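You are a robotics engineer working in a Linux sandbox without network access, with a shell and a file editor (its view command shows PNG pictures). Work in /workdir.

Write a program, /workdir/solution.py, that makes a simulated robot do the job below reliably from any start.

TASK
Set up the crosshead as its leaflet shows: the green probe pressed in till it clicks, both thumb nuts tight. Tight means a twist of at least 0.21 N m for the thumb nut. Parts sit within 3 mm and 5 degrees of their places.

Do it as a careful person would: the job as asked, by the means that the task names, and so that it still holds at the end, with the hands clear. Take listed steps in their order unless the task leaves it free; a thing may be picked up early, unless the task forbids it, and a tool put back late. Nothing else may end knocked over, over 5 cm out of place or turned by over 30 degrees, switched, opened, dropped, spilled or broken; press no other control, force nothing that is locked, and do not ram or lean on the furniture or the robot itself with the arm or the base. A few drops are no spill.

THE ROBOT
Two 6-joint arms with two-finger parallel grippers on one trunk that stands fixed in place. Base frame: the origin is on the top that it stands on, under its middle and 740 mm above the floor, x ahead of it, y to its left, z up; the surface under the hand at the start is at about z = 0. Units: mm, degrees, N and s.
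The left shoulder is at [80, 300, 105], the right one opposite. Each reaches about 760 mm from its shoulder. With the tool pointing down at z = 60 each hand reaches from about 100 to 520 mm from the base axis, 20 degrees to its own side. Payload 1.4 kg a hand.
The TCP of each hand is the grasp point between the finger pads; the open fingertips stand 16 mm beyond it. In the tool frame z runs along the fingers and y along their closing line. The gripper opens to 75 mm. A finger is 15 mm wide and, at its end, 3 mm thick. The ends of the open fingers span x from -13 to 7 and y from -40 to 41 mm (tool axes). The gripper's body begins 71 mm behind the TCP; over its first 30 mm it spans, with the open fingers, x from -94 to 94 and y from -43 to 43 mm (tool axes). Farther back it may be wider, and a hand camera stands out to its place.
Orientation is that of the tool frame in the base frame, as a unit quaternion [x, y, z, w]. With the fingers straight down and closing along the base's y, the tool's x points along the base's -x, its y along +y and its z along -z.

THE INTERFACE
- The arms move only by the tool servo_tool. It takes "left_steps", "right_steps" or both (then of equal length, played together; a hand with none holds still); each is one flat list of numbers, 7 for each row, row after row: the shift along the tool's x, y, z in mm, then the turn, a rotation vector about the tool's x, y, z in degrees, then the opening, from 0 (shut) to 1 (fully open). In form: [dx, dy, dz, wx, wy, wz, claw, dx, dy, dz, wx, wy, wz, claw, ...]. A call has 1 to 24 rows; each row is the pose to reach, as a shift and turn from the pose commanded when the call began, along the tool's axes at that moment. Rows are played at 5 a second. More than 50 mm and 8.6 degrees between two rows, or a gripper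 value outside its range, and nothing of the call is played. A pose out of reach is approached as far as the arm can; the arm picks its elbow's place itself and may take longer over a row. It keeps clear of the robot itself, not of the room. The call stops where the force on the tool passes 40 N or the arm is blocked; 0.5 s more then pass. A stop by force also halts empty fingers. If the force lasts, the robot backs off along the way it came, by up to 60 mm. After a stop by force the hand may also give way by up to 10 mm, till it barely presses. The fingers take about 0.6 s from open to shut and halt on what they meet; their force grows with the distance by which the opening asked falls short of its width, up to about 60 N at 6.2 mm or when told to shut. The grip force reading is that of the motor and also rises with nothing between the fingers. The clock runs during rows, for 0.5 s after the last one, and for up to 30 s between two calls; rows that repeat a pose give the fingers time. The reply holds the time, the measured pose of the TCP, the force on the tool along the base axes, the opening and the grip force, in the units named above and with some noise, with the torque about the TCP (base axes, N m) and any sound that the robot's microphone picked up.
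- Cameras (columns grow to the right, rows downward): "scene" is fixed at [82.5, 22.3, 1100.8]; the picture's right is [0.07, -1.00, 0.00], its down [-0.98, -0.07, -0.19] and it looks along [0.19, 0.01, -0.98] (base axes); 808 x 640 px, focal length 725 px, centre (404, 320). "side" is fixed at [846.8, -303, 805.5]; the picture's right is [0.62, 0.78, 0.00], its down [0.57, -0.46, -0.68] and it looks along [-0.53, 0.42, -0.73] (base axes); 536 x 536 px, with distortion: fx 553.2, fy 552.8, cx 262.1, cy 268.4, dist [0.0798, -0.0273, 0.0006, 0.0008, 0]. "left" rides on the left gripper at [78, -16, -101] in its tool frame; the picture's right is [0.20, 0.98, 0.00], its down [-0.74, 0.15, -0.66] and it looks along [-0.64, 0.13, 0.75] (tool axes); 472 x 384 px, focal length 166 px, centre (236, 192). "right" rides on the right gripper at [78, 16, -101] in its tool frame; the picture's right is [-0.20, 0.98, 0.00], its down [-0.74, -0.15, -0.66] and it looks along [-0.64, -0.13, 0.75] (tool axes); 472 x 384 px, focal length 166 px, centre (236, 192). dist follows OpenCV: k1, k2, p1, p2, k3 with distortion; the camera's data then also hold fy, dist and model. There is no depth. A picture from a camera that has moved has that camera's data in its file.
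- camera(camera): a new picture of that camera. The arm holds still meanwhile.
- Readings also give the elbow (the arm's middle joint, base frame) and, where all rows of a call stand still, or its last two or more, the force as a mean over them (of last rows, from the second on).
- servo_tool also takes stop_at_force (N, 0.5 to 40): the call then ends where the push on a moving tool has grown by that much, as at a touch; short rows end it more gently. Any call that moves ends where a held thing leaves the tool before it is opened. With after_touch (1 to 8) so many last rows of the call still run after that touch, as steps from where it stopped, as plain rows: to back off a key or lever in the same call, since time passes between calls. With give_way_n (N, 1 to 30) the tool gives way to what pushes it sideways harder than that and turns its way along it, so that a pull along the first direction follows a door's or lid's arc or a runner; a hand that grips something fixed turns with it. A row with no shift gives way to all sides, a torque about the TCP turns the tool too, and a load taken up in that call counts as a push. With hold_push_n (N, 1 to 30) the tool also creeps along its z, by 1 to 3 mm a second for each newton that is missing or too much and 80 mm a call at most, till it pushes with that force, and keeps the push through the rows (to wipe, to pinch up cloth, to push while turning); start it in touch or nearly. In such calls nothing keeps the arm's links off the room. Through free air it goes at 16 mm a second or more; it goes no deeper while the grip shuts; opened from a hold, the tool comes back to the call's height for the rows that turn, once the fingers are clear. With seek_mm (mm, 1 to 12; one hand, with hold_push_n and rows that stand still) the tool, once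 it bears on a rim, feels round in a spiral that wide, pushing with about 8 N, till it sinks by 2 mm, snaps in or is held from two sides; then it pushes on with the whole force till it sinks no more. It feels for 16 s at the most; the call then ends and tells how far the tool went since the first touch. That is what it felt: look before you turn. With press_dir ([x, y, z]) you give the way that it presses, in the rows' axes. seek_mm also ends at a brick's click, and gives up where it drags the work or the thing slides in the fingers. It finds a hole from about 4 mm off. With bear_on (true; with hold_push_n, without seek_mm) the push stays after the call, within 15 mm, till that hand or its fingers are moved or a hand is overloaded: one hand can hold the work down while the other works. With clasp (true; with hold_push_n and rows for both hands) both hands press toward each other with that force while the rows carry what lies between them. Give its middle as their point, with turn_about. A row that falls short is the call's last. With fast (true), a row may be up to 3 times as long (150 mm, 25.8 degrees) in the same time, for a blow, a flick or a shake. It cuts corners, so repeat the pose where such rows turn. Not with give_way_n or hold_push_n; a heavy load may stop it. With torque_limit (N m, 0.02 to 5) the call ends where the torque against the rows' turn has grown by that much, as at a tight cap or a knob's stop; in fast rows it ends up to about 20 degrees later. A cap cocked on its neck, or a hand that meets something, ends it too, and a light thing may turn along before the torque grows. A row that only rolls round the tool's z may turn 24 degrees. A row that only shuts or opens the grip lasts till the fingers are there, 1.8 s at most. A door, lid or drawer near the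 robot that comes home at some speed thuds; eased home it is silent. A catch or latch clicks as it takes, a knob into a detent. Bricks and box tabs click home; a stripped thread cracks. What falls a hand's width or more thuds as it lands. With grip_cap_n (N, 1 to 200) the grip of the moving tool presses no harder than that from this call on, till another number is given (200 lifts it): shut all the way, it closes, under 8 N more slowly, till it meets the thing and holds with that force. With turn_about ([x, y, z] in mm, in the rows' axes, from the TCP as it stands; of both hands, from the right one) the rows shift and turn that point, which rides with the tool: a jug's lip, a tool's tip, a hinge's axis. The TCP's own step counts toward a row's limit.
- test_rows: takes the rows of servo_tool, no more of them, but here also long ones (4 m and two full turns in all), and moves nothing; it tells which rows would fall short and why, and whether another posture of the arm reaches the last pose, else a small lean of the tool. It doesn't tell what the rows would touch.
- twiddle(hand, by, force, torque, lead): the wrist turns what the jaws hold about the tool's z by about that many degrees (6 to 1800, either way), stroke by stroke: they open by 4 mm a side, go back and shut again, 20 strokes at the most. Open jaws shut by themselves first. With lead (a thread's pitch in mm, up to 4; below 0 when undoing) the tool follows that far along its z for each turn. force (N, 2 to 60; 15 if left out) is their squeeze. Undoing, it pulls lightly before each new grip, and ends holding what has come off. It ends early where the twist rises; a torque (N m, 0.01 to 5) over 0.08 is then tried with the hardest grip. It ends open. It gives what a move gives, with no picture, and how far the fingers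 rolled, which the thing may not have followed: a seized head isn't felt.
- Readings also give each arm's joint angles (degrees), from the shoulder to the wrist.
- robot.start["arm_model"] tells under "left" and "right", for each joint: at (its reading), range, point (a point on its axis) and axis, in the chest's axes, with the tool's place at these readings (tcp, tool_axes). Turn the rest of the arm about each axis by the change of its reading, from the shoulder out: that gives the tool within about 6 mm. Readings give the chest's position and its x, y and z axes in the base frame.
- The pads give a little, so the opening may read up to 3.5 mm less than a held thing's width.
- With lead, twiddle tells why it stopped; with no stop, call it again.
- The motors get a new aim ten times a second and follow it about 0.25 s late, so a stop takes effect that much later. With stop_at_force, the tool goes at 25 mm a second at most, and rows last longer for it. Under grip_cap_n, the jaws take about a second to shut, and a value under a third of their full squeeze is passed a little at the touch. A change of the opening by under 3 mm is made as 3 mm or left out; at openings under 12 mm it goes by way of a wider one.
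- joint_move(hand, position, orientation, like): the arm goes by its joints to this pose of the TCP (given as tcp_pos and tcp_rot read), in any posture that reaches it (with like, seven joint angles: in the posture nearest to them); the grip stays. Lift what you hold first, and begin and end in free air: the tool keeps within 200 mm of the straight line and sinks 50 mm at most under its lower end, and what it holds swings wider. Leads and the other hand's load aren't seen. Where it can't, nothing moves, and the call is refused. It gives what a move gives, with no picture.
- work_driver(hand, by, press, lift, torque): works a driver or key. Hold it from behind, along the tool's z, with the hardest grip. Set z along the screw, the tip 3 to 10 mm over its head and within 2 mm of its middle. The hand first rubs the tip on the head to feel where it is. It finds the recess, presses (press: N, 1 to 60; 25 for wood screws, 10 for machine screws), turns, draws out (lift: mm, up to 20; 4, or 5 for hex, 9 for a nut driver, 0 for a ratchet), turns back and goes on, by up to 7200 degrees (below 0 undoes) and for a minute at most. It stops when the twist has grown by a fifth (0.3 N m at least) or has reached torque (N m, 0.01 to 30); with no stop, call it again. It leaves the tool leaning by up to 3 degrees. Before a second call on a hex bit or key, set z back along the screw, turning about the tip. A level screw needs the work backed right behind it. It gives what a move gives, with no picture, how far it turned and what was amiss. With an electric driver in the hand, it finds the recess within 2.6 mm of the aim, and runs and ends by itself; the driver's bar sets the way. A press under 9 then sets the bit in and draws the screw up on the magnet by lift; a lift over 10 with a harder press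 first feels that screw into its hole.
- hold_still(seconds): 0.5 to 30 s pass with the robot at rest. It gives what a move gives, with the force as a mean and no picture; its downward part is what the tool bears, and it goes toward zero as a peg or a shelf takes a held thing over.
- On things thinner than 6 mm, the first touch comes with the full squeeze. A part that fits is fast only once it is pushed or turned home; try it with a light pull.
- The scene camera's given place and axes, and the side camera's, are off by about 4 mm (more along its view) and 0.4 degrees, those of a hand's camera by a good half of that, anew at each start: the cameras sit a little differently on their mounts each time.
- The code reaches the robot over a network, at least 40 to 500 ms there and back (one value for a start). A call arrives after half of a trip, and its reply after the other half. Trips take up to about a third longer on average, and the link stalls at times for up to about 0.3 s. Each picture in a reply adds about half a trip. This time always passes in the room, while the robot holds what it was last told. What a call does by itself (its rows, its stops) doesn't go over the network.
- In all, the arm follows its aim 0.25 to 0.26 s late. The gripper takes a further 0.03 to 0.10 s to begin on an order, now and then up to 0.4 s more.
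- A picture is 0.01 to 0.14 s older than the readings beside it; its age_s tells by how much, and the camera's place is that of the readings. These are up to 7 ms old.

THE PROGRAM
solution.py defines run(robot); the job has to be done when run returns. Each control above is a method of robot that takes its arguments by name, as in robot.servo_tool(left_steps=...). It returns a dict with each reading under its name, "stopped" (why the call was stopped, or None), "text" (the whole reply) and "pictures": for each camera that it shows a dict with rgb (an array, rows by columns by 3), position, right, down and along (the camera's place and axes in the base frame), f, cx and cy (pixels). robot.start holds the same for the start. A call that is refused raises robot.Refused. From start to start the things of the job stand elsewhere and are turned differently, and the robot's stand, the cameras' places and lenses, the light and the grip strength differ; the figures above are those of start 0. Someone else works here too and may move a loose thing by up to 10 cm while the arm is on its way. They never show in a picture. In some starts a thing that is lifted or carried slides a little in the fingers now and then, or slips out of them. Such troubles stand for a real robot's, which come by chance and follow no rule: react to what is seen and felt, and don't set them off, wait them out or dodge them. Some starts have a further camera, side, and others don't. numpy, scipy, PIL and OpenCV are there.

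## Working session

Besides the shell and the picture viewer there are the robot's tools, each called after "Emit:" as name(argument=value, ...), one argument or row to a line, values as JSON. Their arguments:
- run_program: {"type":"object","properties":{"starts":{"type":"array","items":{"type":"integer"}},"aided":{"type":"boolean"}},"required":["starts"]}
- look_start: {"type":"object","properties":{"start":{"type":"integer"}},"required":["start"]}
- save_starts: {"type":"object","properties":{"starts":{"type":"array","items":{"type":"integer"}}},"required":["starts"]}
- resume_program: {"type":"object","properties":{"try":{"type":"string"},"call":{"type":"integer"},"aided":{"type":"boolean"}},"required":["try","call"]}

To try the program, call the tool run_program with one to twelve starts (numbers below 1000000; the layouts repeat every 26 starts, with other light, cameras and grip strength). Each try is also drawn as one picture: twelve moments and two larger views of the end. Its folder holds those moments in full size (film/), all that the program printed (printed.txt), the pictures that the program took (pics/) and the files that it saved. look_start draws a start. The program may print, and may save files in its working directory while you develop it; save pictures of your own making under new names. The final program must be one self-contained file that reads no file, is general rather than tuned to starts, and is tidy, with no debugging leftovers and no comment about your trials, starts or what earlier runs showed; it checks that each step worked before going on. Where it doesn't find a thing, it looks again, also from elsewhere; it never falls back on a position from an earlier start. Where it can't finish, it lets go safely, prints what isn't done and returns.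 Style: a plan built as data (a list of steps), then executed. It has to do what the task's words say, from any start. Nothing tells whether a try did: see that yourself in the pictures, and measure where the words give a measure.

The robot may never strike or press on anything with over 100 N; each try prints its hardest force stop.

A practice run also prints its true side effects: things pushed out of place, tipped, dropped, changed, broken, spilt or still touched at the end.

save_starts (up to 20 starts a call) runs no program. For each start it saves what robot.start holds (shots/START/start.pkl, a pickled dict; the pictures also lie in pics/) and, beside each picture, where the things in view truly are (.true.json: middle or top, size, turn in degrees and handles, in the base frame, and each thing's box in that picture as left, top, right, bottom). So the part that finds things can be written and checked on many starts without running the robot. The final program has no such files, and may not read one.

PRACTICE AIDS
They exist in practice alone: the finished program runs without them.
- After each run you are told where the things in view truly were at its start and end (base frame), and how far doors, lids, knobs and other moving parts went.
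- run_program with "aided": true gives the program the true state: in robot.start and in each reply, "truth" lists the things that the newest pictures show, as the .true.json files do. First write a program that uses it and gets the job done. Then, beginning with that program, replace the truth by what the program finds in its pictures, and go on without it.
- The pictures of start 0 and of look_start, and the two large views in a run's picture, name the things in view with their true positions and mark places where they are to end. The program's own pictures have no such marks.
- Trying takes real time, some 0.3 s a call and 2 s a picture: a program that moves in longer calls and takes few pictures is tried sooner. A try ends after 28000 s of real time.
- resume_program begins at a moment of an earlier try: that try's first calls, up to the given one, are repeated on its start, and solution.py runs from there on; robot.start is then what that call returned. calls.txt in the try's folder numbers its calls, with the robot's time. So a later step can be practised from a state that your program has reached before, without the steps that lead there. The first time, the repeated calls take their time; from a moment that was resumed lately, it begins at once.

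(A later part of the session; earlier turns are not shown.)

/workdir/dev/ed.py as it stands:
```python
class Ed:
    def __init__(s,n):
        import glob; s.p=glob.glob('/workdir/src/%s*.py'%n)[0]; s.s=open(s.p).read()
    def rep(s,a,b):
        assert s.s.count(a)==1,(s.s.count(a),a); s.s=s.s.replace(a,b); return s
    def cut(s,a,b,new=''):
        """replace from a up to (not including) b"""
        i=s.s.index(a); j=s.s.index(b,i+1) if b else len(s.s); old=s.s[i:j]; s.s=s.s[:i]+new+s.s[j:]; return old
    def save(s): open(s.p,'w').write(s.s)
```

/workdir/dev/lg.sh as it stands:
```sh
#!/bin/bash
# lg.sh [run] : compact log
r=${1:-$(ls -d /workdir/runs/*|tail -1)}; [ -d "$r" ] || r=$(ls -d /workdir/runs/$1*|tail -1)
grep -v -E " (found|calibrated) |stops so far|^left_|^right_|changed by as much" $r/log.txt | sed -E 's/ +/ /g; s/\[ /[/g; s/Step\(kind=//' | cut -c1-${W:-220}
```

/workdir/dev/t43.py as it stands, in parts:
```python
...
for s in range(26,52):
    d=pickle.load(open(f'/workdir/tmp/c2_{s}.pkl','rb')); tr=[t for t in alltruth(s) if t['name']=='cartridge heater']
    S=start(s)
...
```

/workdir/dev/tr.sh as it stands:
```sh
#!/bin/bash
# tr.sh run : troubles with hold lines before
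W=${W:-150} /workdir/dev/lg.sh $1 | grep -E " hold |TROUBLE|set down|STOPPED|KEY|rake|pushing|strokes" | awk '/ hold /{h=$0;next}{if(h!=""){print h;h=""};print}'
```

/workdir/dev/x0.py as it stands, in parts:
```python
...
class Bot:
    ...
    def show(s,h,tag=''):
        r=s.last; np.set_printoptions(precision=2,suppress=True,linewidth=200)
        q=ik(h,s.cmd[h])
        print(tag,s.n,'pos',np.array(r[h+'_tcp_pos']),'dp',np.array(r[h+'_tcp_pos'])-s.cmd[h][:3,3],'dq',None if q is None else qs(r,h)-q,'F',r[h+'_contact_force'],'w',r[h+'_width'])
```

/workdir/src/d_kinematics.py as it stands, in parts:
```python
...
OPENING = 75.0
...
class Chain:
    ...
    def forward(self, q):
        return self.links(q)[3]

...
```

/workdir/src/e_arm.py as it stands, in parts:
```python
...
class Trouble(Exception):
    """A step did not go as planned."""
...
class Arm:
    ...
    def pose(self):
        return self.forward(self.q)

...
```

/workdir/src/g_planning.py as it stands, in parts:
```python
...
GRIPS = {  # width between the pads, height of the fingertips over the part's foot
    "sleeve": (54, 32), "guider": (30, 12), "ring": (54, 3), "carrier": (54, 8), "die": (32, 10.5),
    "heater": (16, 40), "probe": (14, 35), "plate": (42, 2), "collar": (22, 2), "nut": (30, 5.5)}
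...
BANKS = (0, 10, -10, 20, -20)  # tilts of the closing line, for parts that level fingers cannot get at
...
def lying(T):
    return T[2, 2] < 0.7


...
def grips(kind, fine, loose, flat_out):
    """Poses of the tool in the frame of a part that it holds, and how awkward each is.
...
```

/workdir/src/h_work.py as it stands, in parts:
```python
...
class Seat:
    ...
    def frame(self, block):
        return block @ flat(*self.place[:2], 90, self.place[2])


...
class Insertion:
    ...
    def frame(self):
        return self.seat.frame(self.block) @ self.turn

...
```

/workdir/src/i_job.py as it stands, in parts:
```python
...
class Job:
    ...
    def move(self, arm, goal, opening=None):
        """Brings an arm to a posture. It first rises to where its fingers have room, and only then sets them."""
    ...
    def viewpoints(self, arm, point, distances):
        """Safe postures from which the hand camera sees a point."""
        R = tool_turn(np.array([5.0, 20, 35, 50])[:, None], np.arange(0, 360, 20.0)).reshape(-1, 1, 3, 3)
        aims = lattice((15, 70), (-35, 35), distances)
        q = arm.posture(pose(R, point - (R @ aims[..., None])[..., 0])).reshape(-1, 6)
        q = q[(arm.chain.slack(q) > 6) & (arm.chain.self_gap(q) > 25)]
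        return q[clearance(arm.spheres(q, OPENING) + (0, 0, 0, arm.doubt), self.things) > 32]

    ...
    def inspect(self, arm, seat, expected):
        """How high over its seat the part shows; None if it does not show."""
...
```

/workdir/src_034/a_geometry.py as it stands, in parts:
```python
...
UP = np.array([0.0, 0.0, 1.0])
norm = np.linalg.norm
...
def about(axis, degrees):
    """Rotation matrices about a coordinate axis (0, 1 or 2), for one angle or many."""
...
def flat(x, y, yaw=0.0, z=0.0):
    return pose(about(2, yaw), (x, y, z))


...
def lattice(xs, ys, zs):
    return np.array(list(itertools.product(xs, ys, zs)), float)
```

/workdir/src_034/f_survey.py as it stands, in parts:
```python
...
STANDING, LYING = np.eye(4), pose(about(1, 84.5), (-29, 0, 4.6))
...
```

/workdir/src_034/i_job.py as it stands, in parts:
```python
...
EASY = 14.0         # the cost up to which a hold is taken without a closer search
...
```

```bash
cd /workdir/dev; cat > /tmp/e.py <<'E'
from ed import Ed
e=Ed('i_')
e.rep('''        """How high over its seat the part shows; None if it does not show."""''','''        """How well the part shows over its seat, and how high."""''')
e.cut('''        return heights[best] if fits[best].agreement > 0.5 else None''','''    # ------------------------------------------------------------ choosing holds''','''        return fits[best].agreement, heights[best]

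    def confirm(self, arm, seat, expected):
        """How high over its seat the part stands, seen from elsewhere if need be. A part that is gone is loose again."""
        (agreement, height), visited = self.inspect(arm, seat, expected), [arm.q]
        while agreement < 0.5 and len(visited) < 4:
            options = self.viewpoints(arm, seat.frame(self.block.T)[:3, 3] + 15 * UP, (110, 150))
            options = options[norm(options[:, None] - visited, axis=-1).min(1) > 40]
            if not len(options):
                break
            steepness = -(arm.forward(options) @ arm.mount)[:, 2, 2]
            visited.append(options[np.argmin(norm(options - arm.q, axis=1) - 150 * steepness)])
            self.move(arm, visited[-1], OPENING)
            agreement, height = max((agreement, height), self.inspect(arm, seat, expected))
        if agreement < 0.38:
            self.things.remove(self.seated.pop(seat))
            raise Trouble(f"the {seat.kind} is not in its seat")
        return height if agreement >= 0.5 else expected

''')
e.save()
E
PYTHONPATH=. python /tmp/e.py; export OMP_NUM_THREADS=1; (python t6.py 13 18 23 24 > /tmp/o1 2>&1 & python t6.py 14 25 1 10 16 20 > /tmp/o2 2>&1; wait); cat /tmp/o1 /tmp/o2; for s in 13 14 18; do ./tr.sh /workdir/runs/032_start$s | grep -A2 -E "heater" | head -24; done
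```

```text
13 21s RELAY heaterL68*(22) to[302. 229.   5.] hea:R-40(14) RELAY plateL45*(9) to[ 190. -150.    0.] l15/130 l25/110
lying [114.0, -136.0, 7.0] [[   0.03   -0.99    0.1 ]
 [ 105.42 -120.63    4.6 ]]
18 19s RELAY heaterL130(5) to[258. 109.   5.] nut:R-10(13) r5/160 r0/160
23 8s l0/160 l0/160
24 8s l0/160 l0/160
14 14s RELAY heaterR63*(21) to[247. -70.   5.] RELAY plateR-13*(23) to[190. -30.   0.] r5/160 r5/160
25 8s l0/160 l0/160
1 8s hea:L60*(13) l5/160 l10/160
10 7s r5/160 r5/160
16 9s l5/160 l10/160
20 8s r5/160 r5/160
256 t430 hold heater left 21.90 tilt 68 [6.7 0. 51.08] 0 bank -0.17
271 t463 set down [190. 30. 0.] -20.88 [9.30 5.99]
282 t495 hold heater right 5.99 tilt 35 [2.28 0. 43.15] 70 -260 bank 0.00
287 t511 TROUBLE the heater is not where it was seen
292 t526 hold heater right 6.01 tilt 35 [2.28 0. 43.15] 60 -260 bank -0.00
296 t541 TROUBLE the heater is not where it was seen
302 t557 hold heater left 3.95 tilt 30 [1.51 0. 42.75] 0 bank 0.00
305 t571 TROUBLE the heater is not where it was seen
310 t585 TROUBLE the heater is out of reach
311 t585 TROUBLE the heater is out of reach
312 t585 TROUBLE the heater is out of reach
313 t585 TROUBLE the heater is out of reach
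257 t390 hold heater right 19.36 tilt 65 [6.5 0. 50.98] 15 15 bank -0.00
356 t514 TROUBLE the heater does not go in
356 t514 TROUBLE row 1 steps farther than a row can; nothing moved
356 t514 TROUBLE row 1 steps farther than a row can; nothing moved
259 t371 hold heater left 6.13 tilt 45 [3.89 0. 43.89] -30 -40 bank 0.00
264 t385 TROUBLE the heater is not where it was seen
273 t405 hold heater right 5.27 tilt 35 [2.28 0. 43.15] -10 -10 bank -0.00
278 t421 TROUBLE the heater is not where it was seen
290 t453 hold heater left 5.93 tilt 120 [0.5 0. 44.76] -86 bank -0.00
303 t476 set down [252.75 -39.92 4.6 ] -148.95 [99 99 99 99 99 99 12.74 99 99 99 99 99 15.26 15.14 99 99 99 15.70 99 16.60 99 99 99 14.19 16.37 99 14.
311 t506 hold heater left 12.74 tilt 65 [6.5 0. 44.98] 30 -60 bank -0.00
332 t530 TROUBLE row 1 steps farther than a row can; nothing moved
332 t530 TROUBLE row 1 steps farther than a row can; nothing moved
```

```bash
cd /workdir/dev; W=150 ./lg.sh /workdir/runs/032_start14 | awk '$1>=257 && $1<=356' | grep -v -E "swept|locate block" | sed -E 's/\] \[.*//; s/ t[0-9]+//; s/cartridge heater//' | tr '\n' '|' | cut -c1-3500; echo; echo;  W=150 ./lg.sh /workdir/runs/032_start18 | awk '$1>=290 && $1<=332' | grep -v -E "swept|locate block" | sed -E 's/ t[0-9]+//; s/cartridge heater//' | cut -c1-110; cat t34.py
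```

```text
257 #94 inspect heater agree 0.91 n 103|257 verified heater 0.91 103 0.27 [0.91 0.51 0.49 0.52 0.41 0.32 0.36 0.33 0.36 0.40 0.36 0.37 0.37 0.34]|257 STATE 13 call 257|257 hold heater right 19.36 tilt 65 [6.5 0. 50.98] 15 15 bank -0.00|259 #95 locate heater agree 0.75 n 170|259 sighted heater [756.44 -161.9 -1.34|261 #96 locate heater agree 0.76 n 162|261 sighted heater [755.82 -162.05 -0.62|264 at grasp [-0.24 0.25 0.29 -0.03 -0.03 0.13|265 shut 14.40 53.00 [0.13 0.28 -0.15 0.04 0.29 0.08|267 TRUTH  [763. -161. 57.] 1|267 #97 grip heater agree 0.70 n 134|269 TRUTH  [357. -232. 107.] 0|269 #100 grip heater agree 0.74 n 138|271 TRUTH  [357. -234. 103.] 1|272 above 0 0 [-0.49 0.06 3. ]|273 peck [2.69 -0.65 -0.06|274 sank [1.53 -0.88 -1.57|275 sank [1.64 0.09 -1.79|276 TRUTH  [361. -233. 99.] 1|276 stopped at [2.74 0.02 37.42]|276 #103 grip heater agree 0.76 n 125|276 slid [0.86 0.19 -0.01]|280 above 0 0 [0.44 0.28 2.12]|281 peck [4. -0.22 1.39|282 sank [2.81 -1.5 0.1 |283 sank [2.84 -1.78 0.09|284 stopped at [2.49 -1.95 38.14]|284 #105 grip heater agree 0.68 n 125|284 slid [5.16 -2.47 0.04]|287 above 1.80 0 [1.3 -0.04 2.85]|288 peck [4.93 0.17 1.36|289 sank [4.14 -0.22 0.03|290 sank [4.14 -0.7 0.04|291 stopped at [5.16 -0.36 36.83]|291 #107 grip heater agree 0.72 n 128|291 slid [1.26 0.27 -0.01]|294 above -1.80 0 [-2.62 0.28 2.39]|295 peck [2. -0.2 1. |296 sank [1.15 -0.77 -0.4 |297 sank [1.06 -1.45 0. |298 stopped at [-0.23 -2.09 38.32]|298 #109 grip heater agree 0.68 n 126|298 slid [3.95 -2.79 0.06]|302 above 0 1.40 [0.25 1.35 2.29]|303 peck [3.69 0.38 1.53|304 sank [2.41 0.01 -0.21|305 sank [2.35 0.9 -0.54|306 stopped at [3.5 1.01 36.54]|306 #111 grip heater agree 0.72 n 124|306 slid [-0.9 1.58 -0.01]|309 above 0 -1.40 [0.39 -1.57 2.74]|310 peck [3.32 -2.13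 1.68|311 sank [1.76 -2.14 0.37|312 sank [1.54 -2.07 0.56|313 stopped at [1.18 -1.22 37.57]|313 #113 grip heater agree 0.71 n 127|313 slid [0.15 -1.04 -0.01]|316 above 3.60 0 [3.12 0.39 3.32]|317 peck [6.86 0.12 1.09|318 sank [6.13 -1.23 -0.41|319 sank [6.16 -1.31 -0.09|320 TRUTH  [368. -233. 99.] 2|320 stopped at [5.81 -1.08 37.48]|320 #115 grip heater agree 0.68 n 125|320 slid [5.43 -0.98 0. ]|323 above -3.60 0 [-3.44 0.13 2.88]|324 peck [0.06 0.63 0.9 |325 sank [-0.65 -0.09 -0. |326 sank [-0.68 -0.1 -0.01|327 stopped at [0.92 -0.24 37.29]|327 #117 grip heater agree 0.65 n 129|327 slid [0.51 -0.3 0. ]|329 above 1.80 1.40 [2.04 1.6 3.07]|330 peck [4.68 0.44 1.07|331 sank [4.23 0.08 0.14|332 sank [4.3 0.03 0.15|333 stopped at [2.91 0.31 37.7 ]|333 #119 grip heater agree 0.74 n 128|333 slid [3.52 0.2 -0.03]|337 above -1.80 -1.40 [-2.4 -1.56 2.04]|338 peck [1.34 -1.56 1.14|339 sank [0.44 -0.75 -0.28|340 sank [0.46 -0.67 -0.37|341 TRUTH  [363. -235. 99.] 2|341 stopped at [1.68 -1.85 37.36]|341 #121 grip heater agree 0.66 n 125|341 slid [0.66 -1.69 0.01]|344 above 1.80 -1.40 [1.68 -1.25 3.11]|345 peck [4.55 -1.01 1.61|346 sank [3.16 -1.97 0.22|347 sank [3.2 -2.74 0.32|348 stopped at [1.82 -1.39 37.86]|348 #123 grip heater agree 0.74 n 127|348 slid [2.54 -1.53 0.01]|352 above -1.80 1.40 [-2.07 1.19 1.72]|353 peck [1.82 0.78 1.02|354 sank [0.55 0.04 -0.08|355 sank [0.68 0.12 -0.29|356 stopped at [0.79 -0.03 37.52]|356 #125 grip heater agree 0.72 n 124|356 slid [0.57 -0.01 -0. ]|356 TROUBLE the heater does not go in|356 TROUBLE row 1 steps farther than a row can; nothing moved|356 TROUBLE row 1 steps farther than a row can; nothing moved|356 TROUBLE row 1 steps farther than a row can; nothi


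290 hold heater left 5.93 tilt 120 [0.5 0. 44.76] -86 bank -0.00
293 #87 locate heater agree 0.71 n 159
293 sighted heater [102.67 -136.83 -6.95] [103.99 -120.86 4.58] 0.60
295 #88 locate heater agree 0.62 n 159
295 sighted heater [105.23 -124.56 3.38] [104.8 -121.97 4.6 ] 0.59
300 at grasp [1.47 0.38 1.17 0.26 0.26 -0.14] [-0.5 3.2 0.3]
301 shut 14.30 59.90 [1.11 0.38 1.04 0.15 0.15 -0.14] [-0.41 1.65 -0.29]
303 TRUTH  [112. -135. 36.] 86
303 #89 grip heater agree 0.46 n 137
303 #90 slid heater agree 0.63 n 131
303 set down [252.75 -39.92 4.6 ] -148.95 [99 99 99 99 99 99 12.74 99 99 99 99 99 15.26 15.14 99 99 99 15.70 9
305 TRUTH  [285. -14. 36.] 80
305 #91 grip heater agree 0.60 n 128
305 #92 slid heater agree 0.78 n 133
311 hold heater left 12.74 tilt 65 [6.5 0. 44.98] 30 -60 bank -0.00
313 TRUTH  [280. -17. 7.] 85
313 #93 locate heater agree 0.64 n 60
313 sighted heater [247.46 -41.78 4.59] [247.42 -41.68 4.6 ] 0.62
315 #94 locate heater agree 0.66 n 148
315 sighted heater [246.44 -41.87 9.07] [247.02 -41.3 4.6 ] 0.60
319 at grasp [-0.19 -0.07 -0.75 -0.02 0.13 0.01] [-2.1 1.4 1.3]
320 shut 14.80 60.10 [0.28 2.06 -0.67 -0.45 -0.01 -0.39] [1.53 0.09 1.42]
322 TRUTH  [278. -13. 35.] 86
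322 #95 grip heater agree 0.59 n 123
322 #96 slid heater agree 0.60 n 134
324 TRUTH  [280. -128. 110.] 9
324 #99 grip heater agree 0.52 n 117
324 #100 slid heater agree 0.57 n 137
326 TRUTH  [279. -131. 102.] 9
328 above 0 0 [-0.5 0.28 2.22]
329 peck [2.18 -0.15 1.01] [0.44 -1.29 -2.46 -0.24 -0.18 0.01]
330 sank [1.13 0.68 -0.51] [-0.22 -0.12 -5.03 -0.03 -0.06 0.03]
331 sank [0.97 0.78 -0.72] [-0.01 0.1 -5.08 -0.05 -0.01 -0.01]
332 TRUTH  [278. -132. 99.] 9
332 stopped at [-0.38 -3.93 39.01]
332 #103 grip heater agree 0.41 n 113
332 slid [5.51 -3.3 0.57]
332 TROUBLE row 1 steps farther than a row can; nothing moved
332 TROUBLE row 1 steps farther than a row can; nothing moved
332 TROUBLE row 1 steps farther than a row can; nothing moved
332 TROUBLE row 1 steps farther than a row can; nothing moved
332 TROUBLE row 1 steps farther than a row can; nothing moved
332 END real 583
from lib import *
from x1 import blockT
import re
for run in sorted(glob.glob('../runs/032_*')):
    s=int(run.split('start')[1]); F=pickle.load(open(run+'/fits.pkl','rb')); B=blockT(s)
    last=None
    for f in F:
        if f['tag']=='locate block': last=f
        if f['tag'] in('grip heater','slid heater','grip probe','slid probe') and last and last['call']==f['call'] and f['truth']:
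            k=f['tag'].split()[1]; h=29 if k=='heater' else 23
            c=carry(inverse(last['T']),carry(f['T'],h*UP))
            ts=[carry(inverse(B),t['centre']) for t in f['truth'] if k in t['name']]
            if not ts: continue
            t=min(ts,key=lambda t:norm(t-c)); tt=[x['tilt'] for x in f['truth'] if k in x['name'] and norm(carry(inverse(B),x['centre'])-t)<.1][0]
            tool=inverse(last['T'])@f['tool']; hd=unit(np.cross(tool[:3,1],UP)); hd*=np.sign(hd@(t-carry(inverse(last['T']),f['cam'][:3,3])))
            e=c-t
            print(s,f['i'],f['tag'],'tool tilt %.0f'%angle(tool[:3,2],-UP),'agree %.2f'%f['agree'],'z %.0f'%t[2],'err along %.1f across %.1f up %.1f'%(e@hd,e@np.cross(UP,hd),e[2]),'tilt est %.1f true %d'%(angle(f['T'][:3,2],last['T'][:3,2]),tt))
```

```bash
cd /workdir/dev; cat > /tmp/e.py <<'E'
from ed import Ed
e=Ed('g_')
e.rep('''def grips(kind, fine, loose, flat_out):
    """Poses of the tool in the frame of a part that it holds, and how awkward each is.

    A part that is only to be moved may be held off its middle, and from any side if it lies flat.
    """
''','''def grips(kind, fine, seating, flat_out):
    """Poses of the tool in the frame of a part that it holds, and how awkward each is.

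    A part that is only to be moved may be held off its middle, and from any side if it lies flat.
    The more the hand leans, the worse its camera sees a thin part meet its hole.
    """
    loose = fine and not (seating and kind == "plate")
''')
e.rep('''    awkward = norm(places''','''    awkward += np.maximum(tilts - 45, 0) / 1.2 * (seating and kind in ("heater", "probe"))
    awkward = norm(places''')
e.rep('np.minimum(awkward, 5 if flat_out else 99)','np.minimum(awkward, 9 if flat_out else 99)')
e.rep('''    awkward += np.maximum(tilts - 45''','''    awkward += 4 * (tilts > 62) * flat_out
    awkward += np.maximum(tilts - 45''')
e.save()
e=Ed('i_')
e.rep('''        loose, flat_out = fine and not (seat and kind == "plate"), not seat and any(lying(t.T) for t in things)
        width, (holds, awkward) = GRIPS[kind][0], grips(kind, fine, loose, flat_out)
''','''        flat_out = not seat and any(lying(t.T) for t in things)
        width, (holds, awkward) = GRIPS[kind][0], grips(kind, fine, bool(seat), flat_out)
''')
e.cut('''        rests = (STANDING, LYING, LYING @ flat''','''            stands = pose(p=places[:, None, None])''','''        banked, sides = lattice(BANKS[:3], BANKS, [0]), [LYING, LYING @ flat(0, 0, 180)]
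        choices = [([STANDING], 0 * banked[:1]), ([STANDING], banked)]
        if thing.kind == "heater":
            choices[1:] = (sides, 0 * banked[:1]), (sides, banked)
        for rests, leans in choices:
            rests = (pose(about(2, np.arange(0, 360, 20.0)))[:, None] @ rests).reshape(-1, 1, 4, 4)
            ways = rests @ pose(Rotation.from_rotvec(leans, degrees=True).as_matrix())
''')
e.rep('''        for _ in range(6):
            things = self.loose(seat.kind)''','''        for moves in range(7):
            things = self.loose(seat.kind)''')
e.rep('''(direct.cost < 1.5 * EASY or seat.kind == "probe"):''','''(direct.cost < 1.5 * EASY or seat.kind == "probe" or moves > 3):''')
e.save()
E
PYTHONPATH=. python /tmp/e.py; export OMP_NUM_THREADS=1; (python t6.py 13 18  > /tmp/o1 2>&1 & python t6.py 14 1 > /tmp/o2 2>&1; wait); cat /tmp/o1 /tmp/o2
```

```text
13 20s RELAY heaterL68*(22) to[302. 229.   5.] hea:R-40(14) RELAY plateL45*(9) to[ 190. -150.    0.] l15/130 l25/110
lying [114.0, -136.0, 7.0] [[   0.03   -0.99    0.1 ]
 [ 105.42 -120.63    4.6 ]]
18 22s RELAY heaterL130(9) to[258. 109.   5.] hea:R-40(15) nut:R-10(13) r5/160 r0/160
14 13s RELAY heaterR63*(21) to[ 280. -330.    0.] RELAY plateR-13*(23) to[190. -30.   0.] r5/160 r5/160
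1 18s hea:L-20(12) hea:R50(13) l5/160 l10/160
```

```bash
cd /workdir; ls; wc -l src/*.py; python dev/build.py; wc -l solution.py; cat dev/build.py
```

```text
dev
pics
runs
shots
solution.py
src
src_026
src_032
src_034
start0
tmp
   117 src/a_geometry.py
   146 src/b_shapes.py
   164 src/c_sight.py
   128 src/d_kinematics.py
   273 src/e_arm.py
   167 src/f_survey.py
   151 src/g_planning.py
   173 src/h_work.py
   632 src/i_job.py
    45 src/z_plan.py
  1996 total
2085 lines
2085 solution.py
"""build.py [final | extra.py]"""
import glob,sys,re
src='\n\n\n'.join(open(f).read().strip('\n') for f in sorted(glob.glob('/workdir/src/*.py')))+'\n'
a=sys.argv[1] if len(sys.argv)>1 else ''
if a=='final': src=re.sub(r'(?m)^ *dbg(_fit)?\(.*\n','',src)
else: src="import os; os.environ['OMP_NUM_THREADS']=os.environ['OPENBLAS_NUM_THREADS']='1'\n"+src+'\n\n'+open('/workdir/dev/hooks.py').read()+(open(a).read() if a else '')
open('/workdir/solution.py','w').write(src); compile(src,'s','exec'); print(len(src.splitlines()),'lines')
```

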